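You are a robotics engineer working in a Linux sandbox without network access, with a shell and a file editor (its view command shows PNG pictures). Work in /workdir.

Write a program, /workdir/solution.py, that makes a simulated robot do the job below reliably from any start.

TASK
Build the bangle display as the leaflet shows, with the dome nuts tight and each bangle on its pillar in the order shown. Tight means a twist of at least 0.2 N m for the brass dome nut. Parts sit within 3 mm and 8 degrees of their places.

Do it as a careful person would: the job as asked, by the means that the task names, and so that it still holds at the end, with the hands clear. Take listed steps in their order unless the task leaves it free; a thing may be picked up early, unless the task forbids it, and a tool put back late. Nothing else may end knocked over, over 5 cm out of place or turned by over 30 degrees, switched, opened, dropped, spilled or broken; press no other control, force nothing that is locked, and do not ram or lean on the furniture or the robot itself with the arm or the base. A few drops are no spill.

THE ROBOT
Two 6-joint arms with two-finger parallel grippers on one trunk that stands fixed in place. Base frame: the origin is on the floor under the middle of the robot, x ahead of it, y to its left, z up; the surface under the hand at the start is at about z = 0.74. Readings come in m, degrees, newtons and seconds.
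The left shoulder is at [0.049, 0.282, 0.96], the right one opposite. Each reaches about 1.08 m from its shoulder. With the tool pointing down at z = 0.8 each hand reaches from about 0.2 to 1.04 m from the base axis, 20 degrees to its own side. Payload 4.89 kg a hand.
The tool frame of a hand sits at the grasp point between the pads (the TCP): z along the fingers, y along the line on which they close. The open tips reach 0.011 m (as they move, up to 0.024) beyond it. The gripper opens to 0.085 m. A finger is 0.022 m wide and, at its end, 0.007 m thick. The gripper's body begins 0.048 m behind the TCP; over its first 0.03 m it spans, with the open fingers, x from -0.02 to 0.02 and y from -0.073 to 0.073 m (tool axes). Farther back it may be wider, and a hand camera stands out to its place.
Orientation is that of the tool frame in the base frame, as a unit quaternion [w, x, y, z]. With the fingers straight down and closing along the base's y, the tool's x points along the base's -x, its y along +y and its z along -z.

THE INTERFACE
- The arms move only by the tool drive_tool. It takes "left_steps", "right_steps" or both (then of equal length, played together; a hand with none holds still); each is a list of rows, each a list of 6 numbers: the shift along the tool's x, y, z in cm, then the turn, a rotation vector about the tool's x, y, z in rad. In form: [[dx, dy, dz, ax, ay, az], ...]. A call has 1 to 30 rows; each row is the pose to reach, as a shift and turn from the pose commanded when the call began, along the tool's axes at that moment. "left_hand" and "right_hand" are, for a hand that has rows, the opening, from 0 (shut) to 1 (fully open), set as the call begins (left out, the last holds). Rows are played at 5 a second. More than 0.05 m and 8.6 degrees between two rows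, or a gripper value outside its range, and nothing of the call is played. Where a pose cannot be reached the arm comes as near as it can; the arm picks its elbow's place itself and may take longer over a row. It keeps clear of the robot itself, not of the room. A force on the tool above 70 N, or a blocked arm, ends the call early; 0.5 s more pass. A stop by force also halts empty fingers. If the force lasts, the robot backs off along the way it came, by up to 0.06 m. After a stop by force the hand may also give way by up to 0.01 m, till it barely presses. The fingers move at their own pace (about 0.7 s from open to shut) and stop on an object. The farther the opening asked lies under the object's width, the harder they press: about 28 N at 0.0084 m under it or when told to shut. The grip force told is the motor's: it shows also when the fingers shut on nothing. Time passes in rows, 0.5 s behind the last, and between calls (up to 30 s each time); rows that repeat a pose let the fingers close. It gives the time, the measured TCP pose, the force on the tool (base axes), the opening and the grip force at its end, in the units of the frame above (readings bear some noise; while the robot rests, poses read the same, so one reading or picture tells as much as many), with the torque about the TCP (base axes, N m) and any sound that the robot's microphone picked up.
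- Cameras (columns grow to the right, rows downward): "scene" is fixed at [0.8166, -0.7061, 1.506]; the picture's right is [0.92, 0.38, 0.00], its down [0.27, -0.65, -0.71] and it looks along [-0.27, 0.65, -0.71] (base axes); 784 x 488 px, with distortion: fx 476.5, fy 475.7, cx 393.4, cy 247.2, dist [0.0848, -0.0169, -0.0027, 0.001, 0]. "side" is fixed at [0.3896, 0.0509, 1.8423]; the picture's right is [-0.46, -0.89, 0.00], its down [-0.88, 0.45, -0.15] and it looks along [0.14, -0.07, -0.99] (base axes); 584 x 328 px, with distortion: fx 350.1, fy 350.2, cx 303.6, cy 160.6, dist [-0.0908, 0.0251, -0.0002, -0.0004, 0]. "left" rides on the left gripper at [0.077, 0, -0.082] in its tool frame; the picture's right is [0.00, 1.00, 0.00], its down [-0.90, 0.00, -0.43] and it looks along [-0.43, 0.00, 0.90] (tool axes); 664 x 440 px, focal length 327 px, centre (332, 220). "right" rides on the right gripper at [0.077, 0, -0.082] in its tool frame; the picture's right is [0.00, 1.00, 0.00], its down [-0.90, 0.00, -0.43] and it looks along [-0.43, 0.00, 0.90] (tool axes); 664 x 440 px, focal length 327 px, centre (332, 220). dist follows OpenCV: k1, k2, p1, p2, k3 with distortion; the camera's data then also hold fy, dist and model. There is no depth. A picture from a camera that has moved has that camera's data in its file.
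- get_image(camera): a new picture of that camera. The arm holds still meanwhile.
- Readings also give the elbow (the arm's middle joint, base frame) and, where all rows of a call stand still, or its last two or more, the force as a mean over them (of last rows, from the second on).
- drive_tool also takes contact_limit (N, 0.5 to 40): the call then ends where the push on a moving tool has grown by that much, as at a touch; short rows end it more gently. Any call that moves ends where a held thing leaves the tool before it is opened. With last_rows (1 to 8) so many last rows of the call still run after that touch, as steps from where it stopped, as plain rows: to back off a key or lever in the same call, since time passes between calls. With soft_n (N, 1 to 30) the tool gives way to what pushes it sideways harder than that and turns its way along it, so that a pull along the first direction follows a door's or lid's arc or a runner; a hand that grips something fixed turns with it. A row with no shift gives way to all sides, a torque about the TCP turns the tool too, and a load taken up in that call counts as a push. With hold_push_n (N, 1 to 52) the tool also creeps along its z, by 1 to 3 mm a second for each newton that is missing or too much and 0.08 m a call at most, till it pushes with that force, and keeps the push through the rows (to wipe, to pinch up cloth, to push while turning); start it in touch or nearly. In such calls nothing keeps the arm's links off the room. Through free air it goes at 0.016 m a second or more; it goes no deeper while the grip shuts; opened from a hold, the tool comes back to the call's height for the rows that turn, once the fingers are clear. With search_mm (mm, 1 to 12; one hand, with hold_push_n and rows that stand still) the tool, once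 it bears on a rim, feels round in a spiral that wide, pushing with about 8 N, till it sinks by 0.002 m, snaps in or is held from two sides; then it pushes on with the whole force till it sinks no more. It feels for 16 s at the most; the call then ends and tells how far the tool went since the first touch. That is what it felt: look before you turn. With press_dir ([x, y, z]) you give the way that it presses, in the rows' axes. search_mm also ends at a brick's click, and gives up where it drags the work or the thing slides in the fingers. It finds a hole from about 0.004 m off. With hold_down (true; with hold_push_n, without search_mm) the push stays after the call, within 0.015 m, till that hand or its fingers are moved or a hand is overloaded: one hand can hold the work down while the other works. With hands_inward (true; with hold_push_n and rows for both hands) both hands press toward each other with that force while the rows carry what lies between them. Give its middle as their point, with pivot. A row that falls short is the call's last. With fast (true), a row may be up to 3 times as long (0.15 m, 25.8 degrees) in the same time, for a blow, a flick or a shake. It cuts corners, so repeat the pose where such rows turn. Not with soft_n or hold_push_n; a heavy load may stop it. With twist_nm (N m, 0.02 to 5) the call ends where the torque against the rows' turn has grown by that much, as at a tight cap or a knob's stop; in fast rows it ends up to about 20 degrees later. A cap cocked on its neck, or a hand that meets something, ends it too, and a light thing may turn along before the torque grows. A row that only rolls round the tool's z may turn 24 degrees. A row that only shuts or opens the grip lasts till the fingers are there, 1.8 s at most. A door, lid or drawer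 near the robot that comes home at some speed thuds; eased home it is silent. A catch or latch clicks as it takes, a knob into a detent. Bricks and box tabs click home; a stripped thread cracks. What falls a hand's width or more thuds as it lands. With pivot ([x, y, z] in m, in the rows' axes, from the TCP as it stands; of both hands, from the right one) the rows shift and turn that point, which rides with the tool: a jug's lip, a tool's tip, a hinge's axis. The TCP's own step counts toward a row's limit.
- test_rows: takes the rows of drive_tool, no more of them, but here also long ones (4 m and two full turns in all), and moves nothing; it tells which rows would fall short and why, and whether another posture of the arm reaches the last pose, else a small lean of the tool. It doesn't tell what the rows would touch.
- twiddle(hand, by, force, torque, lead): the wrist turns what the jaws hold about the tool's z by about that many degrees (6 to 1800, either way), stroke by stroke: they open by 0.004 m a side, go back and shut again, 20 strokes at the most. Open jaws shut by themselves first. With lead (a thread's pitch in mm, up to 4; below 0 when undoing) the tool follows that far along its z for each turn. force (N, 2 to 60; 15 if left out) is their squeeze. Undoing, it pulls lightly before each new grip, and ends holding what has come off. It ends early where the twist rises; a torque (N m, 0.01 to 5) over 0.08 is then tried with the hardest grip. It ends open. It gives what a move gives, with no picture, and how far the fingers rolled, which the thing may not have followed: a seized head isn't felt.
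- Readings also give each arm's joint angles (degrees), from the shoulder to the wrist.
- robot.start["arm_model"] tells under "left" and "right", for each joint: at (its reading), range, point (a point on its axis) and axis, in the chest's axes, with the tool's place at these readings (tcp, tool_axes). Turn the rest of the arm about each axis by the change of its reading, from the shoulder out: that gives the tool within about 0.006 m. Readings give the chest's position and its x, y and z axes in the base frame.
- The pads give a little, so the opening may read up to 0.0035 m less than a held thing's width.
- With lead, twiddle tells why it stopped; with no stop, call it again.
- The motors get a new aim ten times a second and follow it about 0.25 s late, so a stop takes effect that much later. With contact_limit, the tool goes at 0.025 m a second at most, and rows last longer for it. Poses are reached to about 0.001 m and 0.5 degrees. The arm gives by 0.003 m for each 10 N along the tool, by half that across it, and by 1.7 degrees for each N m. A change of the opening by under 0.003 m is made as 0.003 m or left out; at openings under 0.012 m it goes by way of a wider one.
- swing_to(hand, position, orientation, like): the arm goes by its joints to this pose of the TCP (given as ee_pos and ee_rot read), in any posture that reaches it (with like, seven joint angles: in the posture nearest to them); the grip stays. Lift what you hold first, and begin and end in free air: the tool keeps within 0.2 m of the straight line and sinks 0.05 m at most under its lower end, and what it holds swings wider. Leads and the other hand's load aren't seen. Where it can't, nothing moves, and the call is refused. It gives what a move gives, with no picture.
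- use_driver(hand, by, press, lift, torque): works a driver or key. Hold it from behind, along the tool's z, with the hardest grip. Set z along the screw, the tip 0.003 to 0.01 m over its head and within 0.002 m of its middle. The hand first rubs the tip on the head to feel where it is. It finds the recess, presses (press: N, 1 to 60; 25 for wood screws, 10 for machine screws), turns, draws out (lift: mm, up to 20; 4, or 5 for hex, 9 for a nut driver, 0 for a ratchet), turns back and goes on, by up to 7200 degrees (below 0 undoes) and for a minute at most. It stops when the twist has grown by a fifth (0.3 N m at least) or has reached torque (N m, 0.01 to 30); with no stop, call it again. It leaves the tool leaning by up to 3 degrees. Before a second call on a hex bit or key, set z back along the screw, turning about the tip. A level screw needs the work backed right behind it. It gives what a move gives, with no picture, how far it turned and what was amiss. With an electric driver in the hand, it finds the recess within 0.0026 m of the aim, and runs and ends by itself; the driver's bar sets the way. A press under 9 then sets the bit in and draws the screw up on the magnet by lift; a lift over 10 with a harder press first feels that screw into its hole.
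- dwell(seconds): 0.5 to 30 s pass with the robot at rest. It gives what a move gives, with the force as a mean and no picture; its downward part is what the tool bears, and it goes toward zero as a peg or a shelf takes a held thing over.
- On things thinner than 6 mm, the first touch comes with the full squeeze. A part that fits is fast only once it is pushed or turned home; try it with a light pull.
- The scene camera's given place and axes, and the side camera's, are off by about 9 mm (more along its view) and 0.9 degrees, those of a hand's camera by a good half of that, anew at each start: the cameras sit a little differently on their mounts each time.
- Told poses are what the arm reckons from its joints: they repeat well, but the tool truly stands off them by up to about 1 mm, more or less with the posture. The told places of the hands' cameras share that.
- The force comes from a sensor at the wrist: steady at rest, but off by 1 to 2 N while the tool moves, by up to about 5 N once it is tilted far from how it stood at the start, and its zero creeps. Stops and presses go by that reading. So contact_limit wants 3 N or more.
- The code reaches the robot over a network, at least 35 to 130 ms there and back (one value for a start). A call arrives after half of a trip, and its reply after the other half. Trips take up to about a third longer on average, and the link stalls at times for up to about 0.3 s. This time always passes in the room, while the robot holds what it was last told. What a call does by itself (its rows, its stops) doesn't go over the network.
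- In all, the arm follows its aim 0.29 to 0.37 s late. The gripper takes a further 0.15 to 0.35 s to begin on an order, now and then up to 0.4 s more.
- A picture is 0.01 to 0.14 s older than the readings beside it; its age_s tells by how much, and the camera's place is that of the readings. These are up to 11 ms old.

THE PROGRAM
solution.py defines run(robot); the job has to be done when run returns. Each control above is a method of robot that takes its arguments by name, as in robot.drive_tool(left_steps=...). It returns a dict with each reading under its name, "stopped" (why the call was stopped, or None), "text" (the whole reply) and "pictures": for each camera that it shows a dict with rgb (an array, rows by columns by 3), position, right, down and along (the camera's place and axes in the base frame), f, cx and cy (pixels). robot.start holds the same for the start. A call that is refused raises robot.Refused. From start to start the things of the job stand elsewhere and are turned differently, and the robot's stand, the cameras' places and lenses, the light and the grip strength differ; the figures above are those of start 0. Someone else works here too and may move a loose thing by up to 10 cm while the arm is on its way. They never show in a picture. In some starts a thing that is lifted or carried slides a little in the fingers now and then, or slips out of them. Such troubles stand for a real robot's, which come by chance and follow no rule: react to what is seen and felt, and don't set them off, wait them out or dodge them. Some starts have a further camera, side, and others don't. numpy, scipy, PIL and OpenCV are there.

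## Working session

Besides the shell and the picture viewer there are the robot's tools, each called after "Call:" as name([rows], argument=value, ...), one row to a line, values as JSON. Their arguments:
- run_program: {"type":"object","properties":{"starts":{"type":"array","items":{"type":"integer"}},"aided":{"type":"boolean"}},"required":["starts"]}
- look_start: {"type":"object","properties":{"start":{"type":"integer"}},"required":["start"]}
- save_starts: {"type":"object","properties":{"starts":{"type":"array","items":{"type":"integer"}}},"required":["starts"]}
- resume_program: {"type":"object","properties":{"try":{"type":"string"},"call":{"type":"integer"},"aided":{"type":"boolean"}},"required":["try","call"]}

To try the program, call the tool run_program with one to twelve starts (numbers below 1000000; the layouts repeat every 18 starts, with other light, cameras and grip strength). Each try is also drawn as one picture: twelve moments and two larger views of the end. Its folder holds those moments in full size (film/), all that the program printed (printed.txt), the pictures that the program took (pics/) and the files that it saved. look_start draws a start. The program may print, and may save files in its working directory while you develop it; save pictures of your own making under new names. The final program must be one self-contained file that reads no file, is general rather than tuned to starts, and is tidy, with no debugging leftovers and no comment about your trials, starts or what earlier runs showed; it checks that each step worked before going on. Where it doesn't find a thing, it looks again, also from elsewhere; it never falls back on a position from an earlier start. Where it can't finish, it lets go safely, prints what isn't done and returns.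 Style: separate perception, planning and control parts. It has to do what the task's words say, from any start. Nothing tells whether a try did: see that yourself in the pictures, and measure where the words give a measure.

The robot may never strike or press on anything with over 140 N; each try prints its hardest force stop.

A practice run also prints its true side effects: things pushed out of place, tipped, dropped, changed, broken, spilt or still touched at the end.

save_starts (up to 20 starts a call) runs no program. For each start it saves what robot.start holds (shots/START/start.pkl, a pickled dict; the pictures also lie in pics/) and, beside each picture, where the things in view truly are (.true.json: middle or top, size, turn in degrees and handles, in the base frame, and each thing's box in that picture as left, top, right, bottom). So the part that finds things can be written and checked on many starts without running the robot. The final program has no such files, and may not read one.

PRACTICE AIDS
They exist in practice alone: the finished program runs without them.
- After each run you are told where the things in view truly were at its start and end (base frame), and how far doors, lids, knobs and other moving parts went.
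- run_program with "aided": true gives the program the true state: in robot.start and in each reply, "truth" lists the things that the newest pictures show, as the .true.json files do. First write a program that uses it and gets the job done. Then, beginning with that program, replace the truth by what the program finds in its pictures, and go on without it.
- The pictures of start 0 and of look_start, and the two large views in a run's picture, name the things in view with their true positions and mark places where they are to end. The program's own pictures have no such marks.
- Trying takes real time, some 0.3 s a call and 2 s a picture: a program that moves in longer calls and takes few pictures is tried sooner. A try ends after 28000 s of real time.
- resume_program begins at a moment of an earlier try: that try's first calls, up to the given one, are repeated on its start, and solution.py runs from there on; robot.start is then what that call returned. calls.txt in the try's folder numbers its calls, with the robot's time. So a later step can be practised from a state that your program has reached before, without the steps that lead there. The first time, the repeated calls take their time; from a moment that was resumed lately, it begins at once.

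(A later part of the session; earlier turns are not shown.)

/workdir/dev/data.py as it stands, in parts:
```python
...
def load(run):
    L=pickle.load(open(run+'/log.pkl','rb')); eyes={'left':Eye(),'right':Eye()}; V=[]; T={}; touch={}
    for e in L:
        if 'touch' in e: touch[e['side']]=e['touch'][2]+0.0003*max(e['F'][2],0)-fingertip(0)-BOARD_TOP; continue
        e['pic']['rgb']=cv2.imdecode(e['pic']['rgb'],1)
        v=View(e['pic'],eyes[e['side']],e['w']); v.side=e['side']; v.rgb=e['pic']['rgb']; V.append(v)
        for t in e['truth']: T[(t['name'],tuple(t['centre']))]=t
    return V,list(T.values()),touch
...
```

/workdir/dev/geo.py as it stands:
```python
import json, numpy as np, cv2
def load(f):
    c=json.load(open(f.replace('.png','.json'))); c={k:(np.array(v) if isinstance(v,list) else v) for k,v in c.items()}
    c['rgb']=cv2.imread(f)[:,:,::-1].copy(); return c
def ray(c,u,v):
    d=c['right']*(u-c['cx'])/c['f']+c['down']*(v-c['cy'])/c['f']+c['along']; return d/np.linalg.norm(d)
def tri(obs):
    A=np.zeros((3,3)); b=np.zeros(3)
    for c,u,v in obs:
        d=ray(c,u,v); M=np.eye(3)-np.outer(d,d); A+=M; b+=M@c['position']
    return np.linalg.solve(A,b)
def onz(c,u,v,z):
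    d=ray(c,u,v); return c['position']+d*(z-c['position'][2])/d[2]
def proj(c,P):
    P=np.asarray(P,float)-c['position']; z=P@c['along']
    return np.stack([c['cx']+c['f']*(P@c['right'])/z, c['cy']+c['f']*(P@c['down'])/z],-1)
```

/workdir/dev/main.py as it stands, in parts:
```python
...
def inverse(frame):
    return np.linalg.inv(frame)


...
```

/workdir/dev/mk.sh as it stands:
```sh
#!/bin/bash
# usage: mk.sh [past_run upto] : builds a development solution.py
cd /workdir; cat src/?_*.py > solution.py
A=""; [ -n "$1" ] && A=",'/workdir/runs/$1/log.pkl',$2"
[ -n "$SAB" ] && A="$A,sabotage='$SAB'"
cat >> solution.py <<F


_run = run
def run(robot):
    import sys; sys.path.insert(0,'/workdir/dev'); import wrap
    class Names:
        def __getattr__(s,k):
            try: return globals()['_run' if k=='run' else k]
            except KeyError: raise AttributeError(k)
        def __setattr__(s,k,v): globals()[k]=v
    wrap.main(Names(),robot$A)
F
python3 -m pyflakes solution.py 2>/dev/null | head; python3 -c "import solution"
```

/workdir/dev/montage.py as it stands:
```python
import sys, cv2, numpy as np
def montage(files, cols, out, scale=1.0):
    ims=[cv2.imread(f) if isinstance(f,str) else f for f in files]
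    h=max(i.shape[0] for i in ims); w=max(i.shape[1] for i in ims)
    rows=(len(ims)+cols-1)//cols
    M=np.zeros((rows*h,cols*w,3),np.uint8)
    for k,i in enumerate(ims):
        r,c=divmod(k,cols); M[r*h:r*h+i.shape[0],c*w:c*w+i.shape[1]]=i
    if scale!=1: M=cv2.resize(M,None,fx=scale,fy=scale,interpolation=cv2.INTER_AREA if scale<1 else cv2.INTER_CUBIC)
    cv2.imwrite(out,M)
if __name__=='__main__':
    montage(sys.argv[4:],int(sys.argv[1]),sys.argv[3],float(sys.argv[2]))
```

```bash
cd /workdir/dev && cat > t_bang.py <<'E'
from data import *
D=sum([pickle.load(open(f'bang_{k}.pkl','rb')) for k in 'abcd'],[])
from itertools import groupby
rows=[]
for (run,col),g in groupby(D,lambda d:(d['run'],d['colour'])):
    g=list(g); H=[d for d in g if d['k']=='hand']; S=[d for d in g if d['k']=='seat']
    def tr(d,name): return next((t for t in d['truth'] if t['name'].startswith(name) and ('bangle' in t['name'])==('oak' not in name)),None)
    try:
        h=H[-2]; t=tr(h,col); b=tr(h,'oak') or tr(S[0],'oak'); tl=tr(H[-1],col); ts=tr(S[0],col)
        Rm=h['tool'][:3,:3]
        est=(h['tool']@h['after'])[:3,3]-h['base'][:3,3]
        true=np.array(t['centre'])-[0,0,0.0055]-[*b['centre'][:2],0.74]
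        err=Rm.T@(est-true)*1000
        sh=(h['after'][:3,3]-H[0]['before'][:3,3])*1000
        pit=np.degrees(Rotation.from_matrix((h['after']@inverse(H[0]['before']))[:3,:3]).as_rotvec()[1])
        rel=Rm.T@np.r_[np.array(ts['centre'][:2])-tl['centre'][:2],0]*1000
        lv=round((S[0]['seat'][2,3]-0.022)/0.011)
        rows.append((run[9:],col,h['side'],lv,*sh,pit,t['tilt'],*err,*rel[:2]))
    except Exception as e: print(run,col,repr(e))
A=np.array([r[3:] for r in rows],float)
print('lv shx shy shz pit tilt ex ey ez relx rely'); print(A.mean(0)); print(A.std(0))
for lv in range(3): print(lv,A[A[:,0]==lv].mean(0)[-2:],A[A[:,0]==lv].std(0)[-2:])
print(np.corrcoef(A.T)[6])
for r in rows:
    if abs(r[4])>1.3 or abs(r[9])>1.5 or r[8]>2 or np.hypot(*r[-2:])>1.9: print(*r[:4],np.array(r[4:]))
E
python3 t_bang.py
```

```text
lv shx shy shz pit tilt ex ey ez relx rely
[ 1.    0.66 -0.11 -0.56 -0.01  0.07  0.42 -0.11 -0.42 -0.    0.04]
[0.82 0.68 0.31 0.86 0.21 0.26 0.48 0.54 0.51 0.34 0.39]
0 [0.04 0.04] [0.24 0.16]
1 [-0.06  0.06] [0.42 0.63]
2 [0.02 0.03] [0.35 0.17]
[-0.06 -0.05 -0.17 -0.11  0.09 -0.    1.    0.05 -0.26 -0.04 -0.03]
36 brown right 0 [ 1.68  0.16 -1.    0.05  0.    0.64 -0.32 -0.4   0.    0.  ]
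36 green left 1 [ 1.45  0.09 -0.34  0.09  0.    0.44 -0.08 -1.04  0.27 -1.39]
37 black left 0 [ 1.71 -0.44 -0.47  0.07  0.    0.66 -0.01  0.14  0.    0.  ]
37 blue right 0 [ 1.38 -0.65 -2.21  0.13  0.    0.54  0.15 -0.63  0.    0.  ]
37 pink left 1 [ 2.07 -0.31 -0.18  0.72  1.    0.82  0.02 -0.85  0.    0.  ]
37 green left 1 [ 1.34 -0.43 -0.38  0.18  0.    0.57  0.61 -0.19  0.    0.  ]
41 black left 0 [ 2.8  -0.14 -1.68 -0.12  0.    0.39  0.22 -0.28  0.    0.  ]
41 brown left 0 [ 1.97 -0.16 -0.29  0.06  0.   -0.01 -0.83 -0.6   0.    0.  ]
43 brown right 0 [ 1.42  0.43 -0.87 -0.05  1.   -0.21 -0.26 -1.1   0.    0.  ]
45 black left 0 [ 1.32 -0.33  0.03 -0.08  0.    0.36 -0.67 -0.16  0.    0.  ]
45 brown right 0 [ 1.66 -0.5  -1.45  0.07  0.    0.06  0.35 -0.62  0.    0.  ]
45 blue left 0 [ 1.36 -0.4  -0.01  0.16  0.    0.46 -0.7  -0.32  0.    0.  ]
45 tan right 1 [ 1.4  -0.51 -1.29  0.1   0.   -0.08 -0.24 -0.94  0.    0.  ]
45 purple right 2 [ 1.56 -0.47 -0.49  0.2   0.    0.53 -0.53  0.18  0.    0.  ]
46 brown right 0 [ 1.67 -0.26 -0.26 -0.11  0.   -0.77  0.24  0.05  0.    0.  ]
46 blue left 0 [ 1.01 -0.1  -0.25  0.27  0.    1.56  0.35 -0.5   0.    0.  ]
46 pink left 1 [ 0.24 -0.12 -0.25 -0.25  0.    1.76 -0.2  -0.94 -0.86  0.51]
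46 green left 1 [ 1.63 -0.15 -0.02 -0.09  0.    0.74 -1.49 -0.37  0.    0.  ]
38 black left 0 [ 1.68 -0.62 -0.94 -0.21  0.    0.7  -0.85 -0.23  0.    0.  ]
38 blue left 0 [ 1.65 -0.63  0.39 -0.38  0.    0.29 -0.09 -0.6   0.    0.  ]
38 red left 2 [ 2.36 -0.61 -0.32 -0.03  0.    1.19  0.05 -0.54  0.    0.  ]
```

```bash
cd /workdir/dev && ./mk.sh && tail -1 ../solution.py
```

```text
    wrap.main(Names(),robot)
```

Call:
run_program(starts=[48,49,50,51,52,53,56,62,58,61,65,59], aided=true)

```text
start 48: the program ran to its end; ended at 1484 s after 670 calls; force stops 0; side effects: none; picture: runs/031_start48/film.png
truly, at the start (base frame, m): oak display base middle [0.73, -0.025, 0.789], turned -90.0 degrees; cream velvet pillar middle [0.53, -0.229, 0.771], turned 35.0 degrees; cream velvet pillar middle [0.571, -0.42, 0.771], turned 108.0 degrees; cream velvet pillar middle [0.977, -0.338, 0.771], turned -173.0 degrees; black display bangle middle [0.962, 0.282, 0.745], turned -5.0 degrees; tan display bangle middle [0.682, -0.352, 0.745], turned 77.0 degrees; red display bangle middle [0.595, 0.07, 0.745], turned 124.0 degrees; brown studded display bangle middle [0.864, -0.359, 0.745], turned 179.0 degrees; pink glitter display bangle middle [0.852, 0.243, 0.745], turned 91.0 degrees; silver glitter display bangle middle [0.585, 0.232, 0.745], turned -3.0 degrees; blue display bangle middle [0.728, 0.204, 0.745], turned -108.0 degrees; green display bangle middle [0.581, 0.329, 0.745], turned -12.0 degrees; purple display bangle middle [0.804, -0.256, 0.745], turned 156.0 degrees; black sign post middle [0.842, -0.118, 0.827], turned -90.0 degrees; black sign post middle [0.842, -0.172, 0.827], turned -90.0 degrees; header sign middle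 [0.894, 0.075, 0.765], turned -107.0 degrees
truly, at the end (base frame, m): oak display base middle [0.722, -0.025, 0.789], turned -92.0 degrees; cream velvet pillar middle [0.709, 0.075, 0.793], turned 36.0 degrees; cream velvet pillar middle [0.704, -0.125, 0.793], turned 106.0 degrees; cream velvet pillar middle [0.707, -0.025, 0.793], turned -37.0 degrees; black display bangle middle [0.709, 0.075, 0.767], turned 154.0 degrees; tan display bangle middle [0.709, 0.075, 0.778], turned -179.0 degrees; red display bangle middle [0.709, 0.076, 0.789], turned -156.0 degrees; brown studded display bangle middle [0.707, -0.026, 0.767], turned 155.0 degrees; pink glitter display bangle middle [0.707, -0.024, 0.778], turned 178.0 degrees; silver glitter display bangle middle [0.707, -0.025, 0.789], turned -158.0 degrees; blue display bangle middle [0.704, -0.125, 0.767], turned 155.0 degrees; green display bangle middle [0.705, -0.125, 0.778], turned 174.0 degrees; purple display bangle middle [0.704, -0.124, 0.789], turned -156.0 degrees; black sign post middle [0.77, 0.023, 0.829], turned -92.0 degrees; black sign post middle [0.767, -0.077, 0.829], turned -92.0 degrees; header sign middle [0.768, -0.026, 0.922], turned -92.0 degrees
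Trying again: the pillar slipped out of the fingers.
Trying again: the pillar had toppled.
Trying again: the pillar had toppled.
Trying again: the pillar is not where it was.
calls 670 t 1484.4 cpu 45

start 49: the program ran to its end; ended at 1318 s after 642 calls; force stops 0; side effects: none; picture: runs/031_start49/film.png
truly, at the start (base frame, m): oak display base middle [0.586, 0.033, 0.789], turned -88.0 degrees; cream velvet pillar middle [0.726, -0.392, 0.771], turned -171.0 degrees; cream velvet pillar middle [0.447, -0.059, 0.771], turned -6.0 degrees; cream velvet pillar middle [0.714, 0.105, 0.771], turned 75.0 degrees; black display bangle middle [0.824, 0.368, 0.745], turned 178.0 degrees; tan display bangle middle [0.886, -0.254, 0.745], turned 34.0 degrees; red display bangle middle [0.443, 0.164, 0.745], turned 133.0 degrees; brown studded display bangle middle [0.522, -0.232, 0.745], turned 67.0 degrees; pink glitter display bangle middle [0.712, 0.267, 0.745], turned -44.0 degrees; silver glitter display bangle middle [0.588, 0.362, 0.745], turned -9.0 degrees; blue display bangle middle [0.602, 0.26, 0.745], turned -118.0 degrees; green display bangle middle [0.472, 0.3, 0.745], turned 98.0 degrees; purple display bangle middle [0.679, -0.243, 0.745], turned -13.0 degrees; black sign post middle [0.739, -0.08, 0.827], turned -88.0 degrees; black sign post middle [0.741, -0.134, 0.827], turned -88.0 degrees; header sign middle [0.806, 0.189, 0.765], turned -93.0 degrees
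truly, at the end (base frame, m): oak display base middle [0.585, 0.032, 0.789], turned -88.0 degrees; cream velvet pillar middle [0.572, -0.069, 0.793], turned -169.0 degrees; cream velvet pillar middle [0.569, 0.032, 0.793], turned -4.0 degrees; cream velvet pillar middle [0.565, 0.132, 0.793], turned 77.0 degrees; black display bangle middle [0.565, 0.132, 0.767], turned 158.0 degrees; tan display bangle middle [0.565, 0.13, 0.778], turned -177.0 degrees; red display bangle middle [0.565, 0.133, 0.789], turned -152.0 degrees; brown studded display bangle middle [0.568, 0.031, 0.767], turned 159.0 degrees; pink glitter display bangle middle [0.569, 0.032, 0.778], turned 180.0 degrees; silver glitter display bangle middle [0.569, 0.032, 0.789], turned -155.0 degrees; blue display bangle middle [0.572, -0.068, 0.767], turned 156.0 degrees; green display bangle middle [0.572, -0.069, 0.778], turned -178.0 degrees; purple display bangle middle [0.572, -0.07, 0.789], turned -153.0 degrees; black sign post middle [0.629, 0.084, 0.829], turned -70.0 degrees; black sign post middle [0.633, -0.016, 0.829], turned -85.0 degrees; header sign middle [0.631, 0.034, 0.922], turned -88.0 degrees
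Trying again: the dome nut is not between the fingers.
Trying again: the dome nut is not where it was.
calls 642 t 1318.1 cpu 42

start 50: the program ran to its end; ended at 1199 s after 547 calls; force stops 0; side effects: none; picture: runs/031_start50/film.png
truly, at the start (base frame, m): oak display base middle [0.66, 0.021, 0.789], turned -90.0 degrees; cream velvet pillar middle [0.516, -0.201, 0.771], turned 95.0 degrees; cream velvet pillar middle [0.537, 0.155, 0.771], turned -51.0 degrees; cream velvet pillar middle [0.87, -0.376, 0.771], turned -160.0 degrees; black display bangle middle [0.817, 0.347, 0.745], turned 130.0 degrees; tan display bangle middle [0.709, -0.239, 0.745], turned 127.0 degrees; red display bangle middle [0.676, 0.359, 0.745], turned -13.0 degrees; brown studded display bangle middle [0.537, -0.34, 0.745], turned 47.0 degrees; pink glitter display bangle middle [0.867, 0.234, 0.745], turned -16.0 degrees; silver glitter display bangle middle [0.577, 0.379, 0.745], turned 94.0 degrees; blue display bangle middle [0.683, 0.263, 0.745], turned 6.0 degrees; green display bangle middle [0.542, 0.267, 0.745], turned 163.0 degrees; purple display bangle middle [0.661, -0.348, 0.745], turned 121.0 degrees; black sign post middle [0.797, -0.094, 0.827], turned -78.0 degrees; black sign post middle [0.808, -0.147, 0.827], turned -78.0 degrees; header sign middle [0.809, 0.087, 0.765], turned -79.0 degrees
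truly, at the end (base frame, m): oak display base middle [0.658, 0.019, 0.789], turned -89.0 degrees; cream velvet pillar middle [0.641, 0.019, 0.793], turned 95.0 degrees; cream velvet pillar middle [0.64, 0.12, 0.793], turned -50.0 degrees; cream velvet pillar middle [0.643, -0.081, 0.793], turned -161.0 degrees; black display bangle middle [0.64, 0.118, 0.767], turned 156.0 degrees; tan display bangle middle [0.641, 0.12, 0.778], turned 180.0 degrees; red display bangle middle [0.639, 0.118, 0.789], turned -155.0 degrees; brown studded display bangle middle [0.642, 0.019, 0.767], turned 157.0 degrees; pink glitter display bangle middle [0.641, 0.018, 0.778], turned 179.0 degrees; silver glitter display bangle middle [0.642, 0.02, 0.789], turned -155.0 degrees; blue display bangle middle [0.642, -0.081, 0.767], turned 159.0 degrees; green display bangle middle [0.644, -0.081, 0.778], turned 179.0 degrees; purple display bangle middle [0.644, -0.081, 0.789], turned -155.0 degrees; black sign post middle [0.703, 0.07, 0.829], turned -78.0 degrees; black sign post middle [0.705, -0.03, 0.829], turned -78.0 degrees; header sign middle [0.703, 0.02, 0.922], turned -89.0 degrees
calls 547 t 1198.8 cpu 39

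start 51: the program ran to its end; ended at 1226 s after 605 calls; force stops 0; side effects: none; picture: runs/031_start51/film.png
truly, at the start (base frame, m): oak display base middle [0.626, -0.017, 0.789], turned -88.0 degrees; cream velvet pillar middle [0.533, -0.253, 0.771], turned 75.0 degrees; cream velvet pillar middle [0.667, -0.269, 0.771], turned -106.0 degrees; cream velvet pillar middle [0.514, -0.075, 0.771], turned 79.0 degrees; black display bangle middle [0.749, 0.344, 0.745], turned 2.0 degrees; tan display bangle middle [0.795, -0.285, 0.745], turned 69.0 degrees; red display bangle middle [0.485, 0.114, 0.745], turned -81.0 degrees; brown studded display bangle middle [0.462, -0.35, 0.745], turned -73.0 degrees; pink glitter display bangle middle [0.755, 0.155, 0.745], turned -88.0 degrees; silver glitter display bangle middle [0.632, 0.319, 0.745], turned 106.0 degrees; blue display bangle middle [0.658, 0.219, 0.745], turned -94.0 degrees; green display bangle middle [0.496, 0.309, 0.745], turned 26.0 degrees; purple display bangle middle [0.596, -0.393, 0.745], turned 113.0 degrees; black sign post middle [0.763, -0.131, 0.827], turned -68.0 degrees; black sign post middle [0.783, -0.181, 0.827], turned -68.0 degrees; header sign middle [0.777, 0.008, 0.765], turned -94.0 degrees
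truly, at the end (base frame, m): oak display base middle [0.625, -0.017, 0.789], turned -88.0 degrees; cream velvet pillar middle [0.609, -0.016, 0.793], turned 77.0 degrees; cream velvet pillar middle [0.612, -0.117, 0.793], turned -104.0 degrees; cream velvet pillar middle [0.606, 0.082, 0.793], turned 79.0 degrees; black display bangle middle [0.607, 0.083, 0.767], turned 154.0 degrees; tan display bangle middle [0.607, 0.084, 0.778], turned -177.0 degrees; red display bangle middle [0.607, 0.082, 0.789], turned -154.0 degrees; brown studded display bangle middle [0.608, -0.017, 0.767], turned 154.0 degrees; pink glitter display bangle middle [0.609, -0.018, 0.778], turned 179.0 degrees; silver glitter display bangle middle [0.609, -0.017, 0.789], turned -153.0 degrees; blue display bangle middle [0.612, -0.117, 0.767], turned 154.0 degrees; green display bangle middle [0.613, -0.117, 0.778], turned -176.0 degrees; purple display bangle middle [0.612, -0.116, 0.789], turned -153.0 degrees; black sign post middle [0.67, 0.035, 0.829], turned -67.0 degrees; black sign post middle [0.673, -0.066, 0.829], turned -74.0 degrees; header sign middle [0.672, -0.015, 0.922], turned -88.0 degrees
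calls 605 t 1226.5 cpu 39

start 52: the program ran to its end; ended at 1232 s after 583 calls; force stops 0; side effects: none; picture: runs/031_start52/film.png
truly, at the start (base frame, m): oak display base middle [0.696, -0.127, 0.789], turned -93.0 degrees; cream velvet pillar middle [0.555, -0.193, 0.771], turned -25.0 degrees; cream velvet pillar middle [0.771, -0.331, 0.771], turned -3.0 degrees; cream velvet pillar middle [0.565, -0.316, 0.771], turned 53.0 degrees; black display bangle middle [0.992, 0.18, 0.745], turned 136.0 degrees; tan display bangle middle [0.878, -0.379, 0.745], turned 1.0 degrees; red display bangle middle [0.552, 0.169, 0.745], turned 30.0 degrees; brown studded display bangle middle [0.561, -0.456, 0.745], turned -123.0 degrees; pink glitter display bangle middle [0.811, 0.162, 0.745], turned -20.0 degrees; silver glitter display bangle middle [0.795, 0.269, 0.745], turned -71.0 degrees; blue display bangle middle [0.697, 0.121, 0.745], turned -5.0 degrees; green display bangle middle [0.664, 0.311, 0.745], turned -35.0 degrees; purple display bangle middle [0.776, -0.429, 0.745], turned 149.0 degrees; black sign post middle [0.87, -0.163, 0.827], turned -104.0 degrees; black sign post middle [0.857, -0.215, 0.827], turned -104.0 degrees; header sign middle [0.862, -0.042, 0.765], turned 63.0 degrees
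truly, at the end (base frame, m): oak display base middle [0.694, -0.126, 0.789], turned -93.0 degrees; cream velvet pillar middle [0.683, -0.025, 0.793], turned -27.0 degrees; cream velvet pillar middle [0.673, -0.225, 0.793], turned -7.0 degrees; cream velvet pillar middle [0.678, -0.125, 0.793], turned 50.0 degrees; black display bangle middle [0.684, -0.026, 0.767], turned 150.0 degrees; tan display bangle middle [0.683, -0.025, 0.778], turned 178.0 degrees; red display bangle middle [0.683, -0.025, 0.789], turned -157.0 degrees; brown studded display bangle middle [0.679, -0.125, 0.767], turned 155.0 degrees; pink glitter display bangle middle [0.68, -0.127, 0.778], turned 176.0 degrees; silver glitter display bangle middle [0.679, -0.126, 0.789], turned -161.0 degrees; blue display bangle middle [0.674, -0.225, 0.767], turned 155.0 degrees; green display bangle middle [0.674, -0.226, 0.778], turned 180.0 degrees; purple display bangle middle [0.675, -0.224, 0.789], turned -158.0 degrees; black sign post middle [0.743, -0.078, 0.829], turned -107.0 degrees; black sign post middle [0.738, -0.178, 0.829], turned -107.0 degrees; header sign middle [0.741, -0.127, 0.922], turned 87.0 degrees
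calls 583 t 1231.7 cpu 39

start 53: the program ran to its end; ended at 1332 s after 591 calls; force stops 0; side effects: none; picture: runs/031_start53/film.png
truly, at the start (base frame, m): oak display base middle [0.65, 0.041, 0.789], turned -87.0 degrees; cream velvet pillar middle [0.503, -0.034, 0.771], turned -60.0 degrees; cream velvet pillar middle [0.66, -0.19, 0.771], turned 51.0 degrees; cream velvet pillar middle [0.934, -0.302, 0.771], turned -81.0 degrees; black display bangle middle [0.834, 0.324, 0.745], turned -88.0 degrees; tan display bangle middle [0.836, -0.223, 0.745], turned 43.0 degrees; red display bangle middle [0.703, 0.431, 0.745], turned 154.0 degrees; brown studded display bangle middle [0.592, -0.294, 0.745], turned 16.0 degrees; pink glitter display bangle middle [0.828, 0.171, 0.745], turned 26.0 degrees; silver glitter display bangle middle [0.812, 0.478, 0.745], turned 168.0 degrees; blue display bangle middle [0.472, 0.244, 0.745], turned 20.0 degrees; green display bangle middle [0.589, 0.435, 0.745], turned 96.0 degrees; purple display bangle middle [0.708, -0.322, 0.745], turned 135.0 degrees; black sign post middle [0.826, -0.033, 0.827], turned -62.0 degrees; black sign post middle [0.851, -0.081, 0.827], turned -62.0 degrees; header sign middle [0.756, 0.107, 0.765], turned 90.0 degrees
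truly, at the end (base frame, m): oak display base middle [0.649, 0.04, 0.789], turned -87.0 degrees; cream velvet pillar middle [0.627, 0.138, 0.793], turned -60.0 degrees; cream velvet pillar middle [0.634, 0.039, 0.793], turned 69.0 degrees; cream velvet pillar middle [0.639, -0.06, 0.793], turned -78.0 degrees; black display bangle middle [0.627, 0.138, 0.767], turned 156.0 degrees; tan display bangle middle [0.628, 0.139, 0.778], turned -177.0 degrees; red display bangle middle [0.628, 0.138, 0.789], turned -151.0 degrees; brown studded display bangle middle [0.633, 0.04, 0.767], turned 162.0 degrees; pink glitter display bangle middle [0.632, 0.038, 0.778], turned -179.0 degrees; silver glitter display bangle middle [0.633, 0.038, 0.789], turned -153.0 degrees; blue display bangle middle [0.637, -0.061, 0.767], turned 159.0 degrees; green display bangle middle [0.64, -0.062, 0.778], turned -176.0 degrees; purple display bangle middle [0.64, -0.06, 0.789], turned -151.0 degrees; black sign post middle [0.693, 0.092, 0.829], turned -66.0 degrees; black sign post middle [0.698, -0.008, 0.829], turned -66.0 degrees; header sign middle [0.696, 0.042, 0.922], turned 93.0 degrees
Trying again: the pillar is not between the fingers.
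Trying again: the pillar is not where it was.
calls 591 t 1331.5 cpu 44

start 56: the program ran to its end; ended at 1244 s after 563 calls; force stops 0; side effects: none; picture: runs/031_start56/film.png
truly, at the start (base frame, m): oak display base middle [0.616, -0.09, 0.789], turned -89.0 degrees; cream velvet pillar middle [0.699, -0.336, 0.771], turned -101.0 degrees; cream velvet pillar middle [0.475, -0.268, 0.771], turned 144.0 degrees; cream velvet pillar middle [0.901, -0.241, 0.771], turned -13.0 degrees; black display bangle middle [0.757, 0.26, 0.745], turned -179.0 degrees; tan display bangle middle [0.8, -0.453, 0.745], turned -28.0 degrees; red display bangle middle [0.5, 0.156, 0.745], turned 165.0 degrees; brown studded display bangle middle [0.575, -0.469, 0.745], turned 57.0 degrees; pink glitter display bangle middle [0.787, 0.159, 0.745], turned -90.0 degrees; silver glitter display bangle middle [0.601, 0.281, 0.745], turned 1.0 degrees; blue display bangle middle [0.618, 0.15, 0.745], turned 29.0 degrees; green display bangle middle [0.474, 0.249, 0.745], turned 89.0 degrees; purple display bangle middle [0.589, -0.325, 0.745], turned -61.0 degrees; black sign post middle [0.75, -0.155, 0.827], turned -86.0 degrees; black sign post middle [0.754, -0.209, 0.827], turned -86.0 degrees; header sign middle [0.767, 0.01, 0.765], turned -118.0 degrees
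truly, at the end (base frame, m): oak display base middle [0.615, -0.091, 0.789], turned -89.0 degrees; cream velvet pillar middle [0.601, -0.19, 0.793], turned -100.0 degrees; cream velvet pillar middle [0.599, -0.091, 0.793], turned 145.0 degrees; cream velvet pillar middle [0.597, 0.009, 0.793], turned -12.0 degrees; black display bangle middle [0.597, 0.008, 0.767], turned 157.0 degrees; tan display bangle middle [0.598, 0.008, 0.778], turned 179.0 degrees; red display bangle middle [0.597, 0.008, 0.789], turned -153.0 degrees; brown studded display bangle middle [0.599, -0.09, 0.767], turned 157.0 degrees; pink glitter display bangle middle [0.599, -0.092, 0.778], turned 178.0 degrees; silver glitter display bangle middle [0.599, -0.091, 0.789], turned -155.0 degrees; blue display bangle middle [0.602, -0.191, 0.767], turned 158.0 degrees; green display bangle middle [0.603, -0.19, 0.778], turned 179.0 degrees; purple display bangle middle [0.602, -0.191, 0.789], turned -155.0 degrees; black sign post middle [0.66, -0.04, 0.829], turned -78.0 degrees; black sign post middle [0.663, -0.14, 0.829], turned -85.0 degrees; header sign middle [0.662, -0.09, 0.922], turned -89.0 degrees
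calls 563 t 1244.4 cpu 41

start 62: the program ran to its end; ended at 1220 s after 566 calls; force stops 0; side effects: none; picture: runs/031_start62/film.png
truly, at the start (base frame, m): oak display base middle [0.762, -0.03, 0.789], turned -90.0 degrees; cream velvet pillar middle [0.607, -0.207, 0.771], turned -108.0 degrees; cream velvet pillar middle [0.898, -0.251, 0.771], turned 71.0 degrees; cream velvet pillar middle [0.809, -0.27, 0.771], turned -173.0 degrees; black display bangle middle [0.923, 0.304, 0.745], turned 50.0 degrees; tan display bangle middle [0.967, -0.361, 0.745], turned -38.0 degrees; red display bangle middle [0.758, 0.194, 0.745], turned -37.0 degrees; brown studded display bangle middle [0.659, -0.448, 0.745], turned 88.0 degrees; pink glitter display bangle middle [0.865, 0.198, 0.745], turned 93.0 degrees; silver glitter display bangle middle [0.616, 0.238, 0.745], turned -131.0 degrees; blue display bangle middle [0.813, 0.315, 0.745], turned -16.0 degrees; green display bangle middle [0.609, 0.121, 0.745], turned -54.0 degrees; purple display bangle middle [0.712, -0.291, 0.745], turned 46.0 degrees; black sign post middle [0.905, -0.122, 0.827], turned -72.0 degrees; black sign post middle [0.922, -0.173, 0.827], turned -72.0 degrees; header sign middle [0.953, 0.125, 0.765], turned 80.0 degrees
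truly, at the end (base frame, m): oak display base middle [0.76, -0.03, 0.789], turned -90.0 degrees; cream velvet pillar middle [0.743, 0.069, 0.793], turned -107.0 degrees; cream velvet pillar middle [0.743, -0.031, 0.793], turned 72.0 degrees; cream velvet pillar middle [0.744, -0.13, 0.793], turned -135.0 degrees; black display bangle middle [0.744, 0.07, 0.767], turned 154.0 degrees; tan display bangle middle [0.743, 0.069, 0.778], turned 178.0 degrees; red display bangle middle [0.742, 0.07, 0.789], turned -154.0 degrees; brown studded display bangle middle [0.744, -0.03, 0.767], turned 154.0 degrees; pink glitter display bangle middle [0.743, -0.029, 0.778], turned 179.0 degrees; silver glitter display bangle middle [0.745, -0.03, 0.789], turned -156.0 degrees; blue display bangle middle [0.744, -0.129, 0.767], turned 154.0 degrees; green display bangle middle [0.744, -0.131, 0.778], turned 178.0 degrees; purple display bangle middle [0.745, -0.129, 0.789], turned -155.0 degrees; black sign post middle [0.805, 0.02, 0.829], turned -86.0 degrees; black sign post middle [0.806, -0.08, 0.829], turned -72.0 degrees; header sign middle [0.806, -0.029, 0.922], turned 90.0 degrees
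Trying again: the pillar slipped out of the fingers.
calls 566 t 1220.2 cpu 43

start 58: the program ran to its end; ended at 1334 s after 613 calls; force stops 0; side effects: none; picture: runs/031_start58/film.png
truly, at the start (base frame, m): oak display base middle [0.711, -0.021, 0.789], turned -90.0 degrees; cream velvet pillar middle [0.594, -0.22, 0.771], turned 65.0 degrees; cream velvet pillar middle [0.748, -0.255, 0.771], turned -118.0 degrees; cream velvet pillar middle [0.93, -0.352, 0.771], turned 140.0 degrees; black display bangle middle [0.85, 0.07, 0.745], turned -166.0 degrees; tan display bangle middle [0.832, -0.412, 0.745], turned -133.0 degrees; red display bangle middle [0.561, 0.27, 0.745], turned -39.0 degrees; brown studded display bangle middle [0.592, -0.397, 0.745], turned 81.0 degrees; pink glitter display bangle middle [0.876, 0.238, 0.745], turned -100.0 degrees; silver glitter display bangle middle [0.74, 0.337, 0.745], turned -117.0 degrees; blue display bangle middle [0.712, 0.203, 0.745], turned -35.0 degrees; green display bangle middle [0.565, 0.113, 0.745], turned -119.0 degrees; purple display bangle middle [0.701, -0.392, 0.745], turned 138.0 degrees; black sign post middle [0.842, -0.142, 0.827], turned -95.0 degrees; black sign post middle [0.838, -0.195, 0.827], turned -95.0 degrees; header sign middle [0.914, -0.146, 0.765], turned 79.0 degrees
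truly, at the end (base frame, m): oak display base middle [0.709, -0.02, 0.789], turned -90.0 degrees; cream velvet pillar middle [0.692, 0.079, 0.793], turned 66.0 degrees; cream velvet pillar middle [0.692, -0.02, 0.793], turned -140.0 degrees; cream velvet pillar middle [0.693, -0.12, 0.793], turned 141.0 degrees; black display bangle middle [0.693, 0.08, 0.767], turned 157.0 degrees; tan display bangle middle [0.693, 0.078, 0.778], turned 179.0 degrees; red display bangle middle [0.693, 0.08, 0.789], turned -156.0 degrees; brown studded display bangle middle [0.693, -0.02, 0.767], turned 157.0 degrees; pink glitter display bangle middle [0.694, -0.02, 0.778], turned 179.0 degrees; silver glitter display bangle middle [0.693, -0.02, 0.789], turned -155.0 degrees; blue display bangle middle [0.693, -0.119, 0.767], turned 156.0 degrees; green display bangle middle [0.693, -0.121, 0.778], turned -179.0 degrees; purple display bangle middle [0.693, -0.119, 0.789], turned -154.0 degrees; black sign post middle [0.754, 0.03, 0.829], turned -95.0 degrees; black sign post middle [0.755, -0.07, 0.829], turned -95.0 degrees; header sign middle [0.754, -0.02, 0.922], turned 90.0 degrees
Trying again: the pillar slipped out of the fingers.
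Trying again: the pillar had toppled.
Trying again: the header sign slipped out of the fingers.
calls 613 t 1333.7 cpu 43

start 61: the program ran to its end; ended at 1180 s after 548 calls; force stops 0; side effects: none; picture: runs/031_start61/film.png
truly, at the start (base frame, m): oak display base middle [0.624, 0.12, 0.789], turned -89.0 degrees; cream velvet pillar middle [0.492, 0.016, 0.771], turned -180.0 degrees; cream velvet pillar middle [0.726, -0.156, 0.771], turned -97.0 degrees; cream velvet pillar middle [0.804, 0.142, 0.771], turned -177.0 degrees; black display bangle middle [0.852, 0.464, 0.745], turned 79.0 degrees; tan display bangle middle [0.826, -0.268, 0.745], turned 141.0 degrees; red display bangle middle [0.486, 0.291, 0.745], turned -82.0 degrees; brown studded display bangle middle [0.478, -0.216, 0.745], turned -175.0 degrees; pink glitter display bangle middle [0.733, 0.399, 0.745], turned -9.0 degrees; silver glitter display bangle middle [0.582, 0.479, 0.745], turned 55.0 degrees; blue display bangle middle [0.596, 0.344, 0.745], turned -117.0 degrees; green display bangle middle [0.468, 0.405, 0.745], turned 15.0 degrees; purple display bangle middle [0.629, -0.23, 0.745], turned -55.0 degrees; black sign post middle [0.76, 0.049, 0.827], turned -74.0 degrees; black sign post middle [0.775, -0.003, 0.827], turned -74.0 degrees; header sign middle [0.726, 0.175, 0.765], turned -86.0 degrees
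truly, at the end (base frame, m): oak display base middle [0.622, 0.121, 0.789], turned -90.0 degrees; cream velvet pillar middle [0.605, 0.121, 0.793], turned 180.0 degrees; cream velvet pillar middle [0.605, 0.021, 0.793], turned -97.0 degrees; cream velvet pillar middle [0.605, 0.221, 0.793], turned -178.0 degrees; black display bangle middle [0.605, 0.221, 0.767], turned 156.0 degrees; tan display bangle middle [0.606, 0.221, 0.778], turned -179.0 degrees; red display bangle middle [0.606, 0.222, 0.789], turned -155.0 degrees; brown studded display bangle middle [0.606, 0.121, 0.767], turned 155.0 degrees; pink glitter display bangle middle [0.605, 0.121, 0.778], turned 178.0 degrees; silver glitter display bangle middle [0.605, 0.121, 0.789], turned -156.0 degrees; blue display bangle middle [0.605, 0.021, 0.767], turned 153.0 degrees; green display bangle middle [0.604, 0.022, 0.778], turned -180.0 degrees; purple display bangle middle [0.606, 0.02, 0.789], turned -156.0 degrees; black sign post middle [0.668, 0.171, 0.829], turned -74.0 degrees; black sign post middle [0.668, 0.071, 0.829], turned -74.0 degrees; header sign middle [0.668, 0.12, 0.922], turned -90.0 degrees
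calls 548 t 1180.0 cpu 42

start 65: the program ran to its end; ended at 1256 s after 565 calls; force stops 0; side effects: none; picture: runs/031_start65/film.png
truly, at the start (base frame, m): oak display base middle [0.576, 0.064, 0.789], turned -89.0 degrees; cream velvet pillar middle [0.418, -0.126, 0.771], turned 82.0 degrees; cream velvet pillar middle [0.574, -0.194, 0.771], turned 36.0 degrees; cream velvet pillar middle [0.694, -0.172, 0.771], turned -15.0 degrees; black display bangle middle [0.744, 0.42, 0.745], turned -17.0 degrees; tan display bangle middle [0.793, -0.164, 0.745], turned 14.0 degrees; red display bangle middle [0.448, 0.329, 0.745], turned 76.0 degrees; brown studded display bangle middle [0.44, -0.297, 0.745], turned 98.0 degrees; pink glitter display bangle middle [0.71, 0.304, 0.745], turned -75.0 degrees; silver glitter display bangle middle [0.614, 0.458, 0.745], turned -5.0 degrees; blue display bangle middle [0.6, 0.332, 0.745], turned -149.0 degrees; green display bangle middle [0.513, 0.442, 0.745], turned 137.0 degrees; purple display bangle middle [0.577, -0.31, 0.745], turned -142.0 degrees; black sign post middle [0.687, 0.014, 0.827], turned -72.0 degrees; black sign post middle [0.704, -0.037, 0.827], turned -72.0 degrees; header sign middle [0.709, 0.154, 0.765], turned -71.0 degrees
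truly, at the end (base frame, m): oak display base middle [0.572, 0.065, 0.789], turned -89.0 degrees; cream velvet pillar middle [0.555, 0.166, 0.793], turned 83.0 degrees; cream velvet pillar middle [0.557, -0.034, 0.793], turned 37.0 degrees; cream velvet pillar middle [0.556, 0.065, 0.793], turned -14.0 degrees; black display bangle middle [0.556, 0.165, 0.767], turned 157.0 degrees; tan display bangle middle [0.554, 0.165, 0.778], turned -180.0 degrees; red display bangle middle [0.556, 0.165, 0.789], turned -155.0 degrees; brown studded display bangle middle [0.556, 0.066, 0.767], turned 155.0 degrees; pink glitter display bangle middle [0.558, 0.064, 0.778], turned -178.0 degrees; silver glitter display bangle middle [0.558, 0.066, 0.789], turned -155.0 degrees; blue display bangle middle [0.558, -0.036, 0.767], turned 157.0 degrees; green display bangle middle [0.559, -0.035, 0.778], turned 179.0 degrees; purple display bangle middle [0.557, -0.034, 0.789], turned -155.0 degrees; black sign post middle [0.618, 0.116, 0.829], turned -72.0 degrees; black sign post middle [0.619, 0.016, 0.829], turned -73.0 degrees; header sign middle [0.62, 0.066, 0.922], turned -89.0 degrees
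calls 565 t 1256.4 cpu 40

start 59: the program ran to its end; ended at 1297 s after 588 calls; force stops 0; side effects: none; picture: runs/031_start59/film.png
truly, at the start (base frame, m): oak display base middle [0.588, 0.025, 0.789], turned -89.0 degrees; cream velvet pillar middle [0.782, -0.199, 0.771], turned 127.0 degrees; cream velvet pillar middle [0.644, -0.233, 0.771], turned 129.0 degrees; cream velvet pillar middle [0.565, -0.376, 0.771], turned -162.0 degrees; black display bangle middle [0.846, 0.333, 0.745], turned 176.0 degrees; tan display bangle middle [0.725, -0.372, 0.745], turned 178.0 degrees; red display bangle middle [0.473, 0.245, 0.745], turned 152.0 degrees; brown studded display bangle middle [0.456, -0.244, 0.745], turned -22.0 degrees; pink glitter display bangle middle [0.742, 0.257, 0.745], turned 28.0 degrees; silver glitter display bangle middle [0.663, 0.388, 0.745], turned -83.0 degrees; blue display bangle middle [0.603, 0.256, 0.745], turned -113.0 degrees; green display bangle middle [0.528, 0.37, 0.745], turned -138.0 degrees; purple display bangle middle [0.453, -0.06, 0.745], turned 14.0 degrees; black sign post middle [0.745, -0.048, 0.827], turned -79.0 degrees; black sign post middle [0.756, -0.101, 0.827], turned -79.0 degrees; header sign middle [0.783, 0.076, 0.765], turned -73.0 degrees
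truly, at the end (base frame, m): oak display base middle [0.587, 0.024, 0.789], turned -90.0 degrees; cream velvet pillar middle [0.571, 0.124, 0.793], turned 127.0 degrees; cream velvet pillar middle [0.572, 0.024, 0.793], turned 129.0 degrees; cream velvet pillar middle [0.572, -0.075, 0.793], turned -170.0 degrees; black display bangle middle [0.571, 0.122, 0.767], turned 157.0 degrees; tan display bangle middle [0.571, 0.125, 0.778], turned 180.0 degrees; red display bangle middle [0.57, 0.124, 0.789], turned -155.0 degrees; brown studded display bangle middle [0.572, 0.023, 0.767], turned 155.0 degrees; pink glitter display bangle middle [0.572, 0.024, 0.778], turned -179.0 degrees; silver glitter display bangle middle [0.572, 0.024, 0.789], turned -156.0 degrees; blue display bangle middle [0.572, -0.077, 0.767], turned 157.0 degrees; green display bangle middle [0.573, -0.076, 0.778], turned 180.0 degrees; purple display bangle middle [0.571, -0.077, 0.789], turned -155.0 degrees; black sign post middle [0.633, 0.074, 0.829], turned -78.0 degrees; black sign post middle [0.634, -0.026, 0.829], turned -78.0 degrees; header sign middle [0.634, 0.024, 0.922], turned -89.0 degrees
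Trying again: the pillar is not where it was.
calls 588 t 1297.1 cpu 39
```

```bash
cd /workdir; awk '/=== mount header/{f=1} f' runs/031_start58/trace.txt | cut -c1-160 | head -50; for s in 48 58 62; do echo "== $s"; grep -E "===|!!|found|fit base" runs/031_start$s/trace.txt | grep -B2 -A2 '!! [fs]' | grep -v "free None" | cut -c1-130 | head -34; done
```

```text
 570 1249.8 === mount header sign [  0.  46. 157.   0.]
 570 1249.8 plan right [ 914.2 -145.3  780.4   78.4    0.     0. ] [754.8 -19.8 937.4  90.    0.    0. ] 6.1 clutter 
 572 1253.1   measure header sign 1 sup 0.99/211 [ 914.1 -145.4  740.  -101.5] axis [0. 0. 1.]
 572 1253.1 plan right [ 914.1 -145.4  780.4   78.5    0.     0. ] [754.8 -19.8 937.4  90.    0.    0. ] 6.8 clutter 112
 574 1260.8   creep False [ 0.2 -0.   0.2] z 780.6 F [-0.7  0.4  2.1]
 575 1260.8   fit header sign sup 0.93/294 d [-0.3 -0.1 -0. ] [ 913.8 -145.5  740.  -101.4]
 576 1262.2   fingers 9.0 17.9 F [-0.8  0.1  2.4]
 577 1264.4 !! stopped in row 8 (right hand): the held thing left the tool; the commanded pose is now the measured one ['heard=thud']
 577 1264.4 !! free the header sign slipped out of the fingers
 577 1264.4 === mount header sign [  0.  46. 157.   0.]
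 577 1264.4 !! search header sign [ 914.3 -141.7  936.1 -101.1]
 583 1274.0 cand header sign [[921.8, -164.2, 740.0], [1003.8, -170.2, 740.0], [773.8, -10.2, 740.0]]
 590 1292.1   measure header sign 3 sup 0.91/548 [ 922.8 -163.1  740.  -108.1] axis [0. 0. 1.]
 590 1292.1 found [ 922.8 -163.1  740.  -108.1]
 590 1292.1 plan right [ 922.8 -163.1  780.4 -108.1    0.     0. ] [754.8 -19.8 937.4 -90.    0.    0. ] 6.0 clutter 
 592 1295.2   measure header sign 1 sup 0.99/213 [ 922.9 -163.3  740.  -108. ] axis [0. 0. 1.]
 592 1295.2 plan right [ 922.5 -164.4  782.5 -108.     1.9    5.7] [754.8 -20.9 939.5 -90.   -0.    6. ] 8.4 clutter 156
 594 1303.1   creep False [ 0.7  0.4 -0.4] z 782.1 F [0.1 0.3 2.1]
 595 1303.1   fit header sign sup 0.99/288 d [ 0.3 -0.4 -0. ] [ 923.2 -163.7  740.  -108. ]
 596 1304.7   fingers 9.0 17.9 F [-0.1  0.2  2.3]
 598 1308.5   inhand sup 0.93/160 [-0.2  0.5  1.1  0. ] z 934.3
 598 1308.5   fit base sup 0.99/297 d [ 0.5 -0.1  0. ] [709.3 -20.  740.  -89.8]
 599 1310.4   creep False [0.2 0.3 0.2] z 959.8 F [-0.3  0.3  1.3]
 600 1310.4   inhand sup 0.91/176 [0.  0.  0.1 0. ] z 915.7
 600 1310.4   fit base sup 0.93/317 d [-0.  -0.2  0. ] [709.3 -20.2 740.  -89.8]
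 607 1320.0   centre [-0.06  0.02  0.19]
 608 1324.9   creep True [0.7 0.4 5.1] z 941.4 F [-0.2  0.3  3.2]
 609 1324.9   inhand sup 0.95/177 [ 0.1 -0.   0.1  0. ] z 897.3
 610 1326.5   fingers 34.0 34.6 F [-0.1  0.1  2.3]
 612 1328.4   fit header sign sup 1.00/207 d [-0.3  0.1 -0. ] [755.  -20.  897.  -90.1]
 612 1328.4   SEAT header sign True
 612 1328.4 !! free None
== 48
  58  132.7   fit base sup 0.89/303 d [ 0.1 -0.3 -0. ] [729.6 -25.3 740.  -90.3]
  67  148.4 === mount pillar [  0. -16.  22.   0.]
  74  168.6 !! stopped in row 22 (right hand): the held thing left the tool; the commanded pose is now the measured one ['heard=th
  74  168.6 !! free the pillar slipped out of the fingers
  74  168.6 === mount pillar [  0. -16.  22.   0.]
  80  181.1 !! search pillar [713.2 -25.4 898.   -0.3]
  93  212.7 found [714.6 -31.  787.  -30.3]
 105  245.3 !! free the pillar had toppled
 107  248.2 === mount pillar [  0. -16.  22.   0.]
 113  264.6 !! search pillar [727.5 -46.4 788.4  -0.4]
 126  295.9 found [727.1 -55.3 787.    2.1]
 138  333.0 !! free the pillar had toppled
 140  336.1 === mount pillar [  0. -16.  22.   0.]
 140  336.1 !! search pillar [750.8 -61.1 785.1  61.9]
 154  374.0 found [744.8 -71.  762.   -0. ]
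 162  388.6   fit base sup 0.31/236 d [-2.3  1.1  0. ] [727.3 -24.2 740.  -90. ]
--
 164  390.8   fit base sup 0.90/269 d [ 0.1 -1.5 -0. ] [723.1 -26.  740.  -91.9]
 171  403.9 === mount pillar [100. -16.  22.   0.]
 173  409.4 !! free the pillar is not where it was
 175  412.6 === mount pillar [100. -16.  22.   0.]
 175  412.6 !! search pillar [ 570.2 -420.4  740.    -0. ]
 187  443.5 found [ 613.1 -330.2  740.    -0. ]
 195  462.6   fit base sup 0.95/311 d [ 0.1 -0.   0. ] [723.2 -26.  740.  -91.9]
--
 655 1458.5   fit base sup 0.97/331 d [0.2 0.1 0. ] [722.1 -25.2 740.  -91.8]
 657 1460.8   fit base sup 0.97/329 d [-0.2 -0.3  0. ] [721.8 -25.5 740.  -91.7]
== 58
  58  126.6   fit base sup 0.91/312 d [ 0.1  0.1 -0. ] [711.3 -20.2 740.  -89.6]
  67  142.2 === mount pillar [  0. -16.  22.   0.]
  75  159.8 !! stopped in row 9 (right hand): the held thing left the tool; the commanded pose is now the measured one ['heard=thu
  75  159.8 !! free the pillar slipped out of the fingers
  77  162.8 === mount pillar [  0. -16.  22.   0.]
  77  162.8 !! search pillar [ 724.8 -146.9  862.8    0. ]
  89  192.3 found [ 657.3 -386.8  765.   143.6]
  99  219.1 !! free the pillar had toppled
 101  222.1 === mount pillar [  0. -16.  22.   0.]
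 101  222.1 !! search pillar [ 641.1 -304.4  746.7  143.6]
 114  254.0 found [ 644.6 -309.2  740.     0. ]
 122  271.8   fit base sup 0.98/239 d [-0.1 -0.3  0. ] [711.2 -20.5 740.  -89.6]
--
 563 1238.5   fit base sup 0.89/508 d [-0.4  0.2  0. ] [708.8 -19.8 740.  -90. ]
 570 1249.8 === mount header sign [  0.  46. 157.   0.]
 577 1264.4 !! stopped in row 8 (right hand): the held thing left the tool; the commanded pose is now the measured one ['heard=thu
 577 1264.4 !! free the header sign slipped out of the fingers
 577 1264.4 === mount header sign [  0.  46. 157.   0.]
 577 1264.4 !! search header sign [ 914.3 -141.7  936.1 -101.1]
 590 1292.1 found [ 922.8 -163.1  740.  -108.1]
 598 1308.5   fit base sup 0.99/297 d [ 0.5 -0.1  0. ] [709.3 -20.  740.  -89.8]
 600 1310.4   fit base sup 0.93/317 d [-0.  -0.2  0. ] [709.3 -20.2 740.  -89.8]
== 62
  74  161.0   fit base sup 0.88/386 d [-0.1 -0.1 -0. ] [761.4 -29.3 740.  -89.9]
  80  172.2 === mount pillar [100. -16.  22.   0.]
  87  188.1 !! stopped in row 9 (right hand): the held thing left the tool; the commanded pose is now the measured one []
  87  188.1 !! free the pillar slipped out of the fingers
  89  190.8 === mount pillar [100. -16.  22.   0.]
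  89  190.8 !! search pillar [ 792.8 -234.   802.8   -0.2]
 101  218.9 found [ 791.4 -235.   740.     0. ]
 109  234.2   fit base sup 0.96/251 d [ 0.1 -0.2 -0. ] [761.5 -29.5 740.  -89.9]
--
 555 1200.6   fit base sup 0.99/274 d [0.4 0.2 0. ] [759.9 -29.  740.  -89.6]
 557 1202.5   fit base sup 0.97/279 d [-0.2 -0.3  0. ] [759.8 -29.3 740.  -89.6]
```

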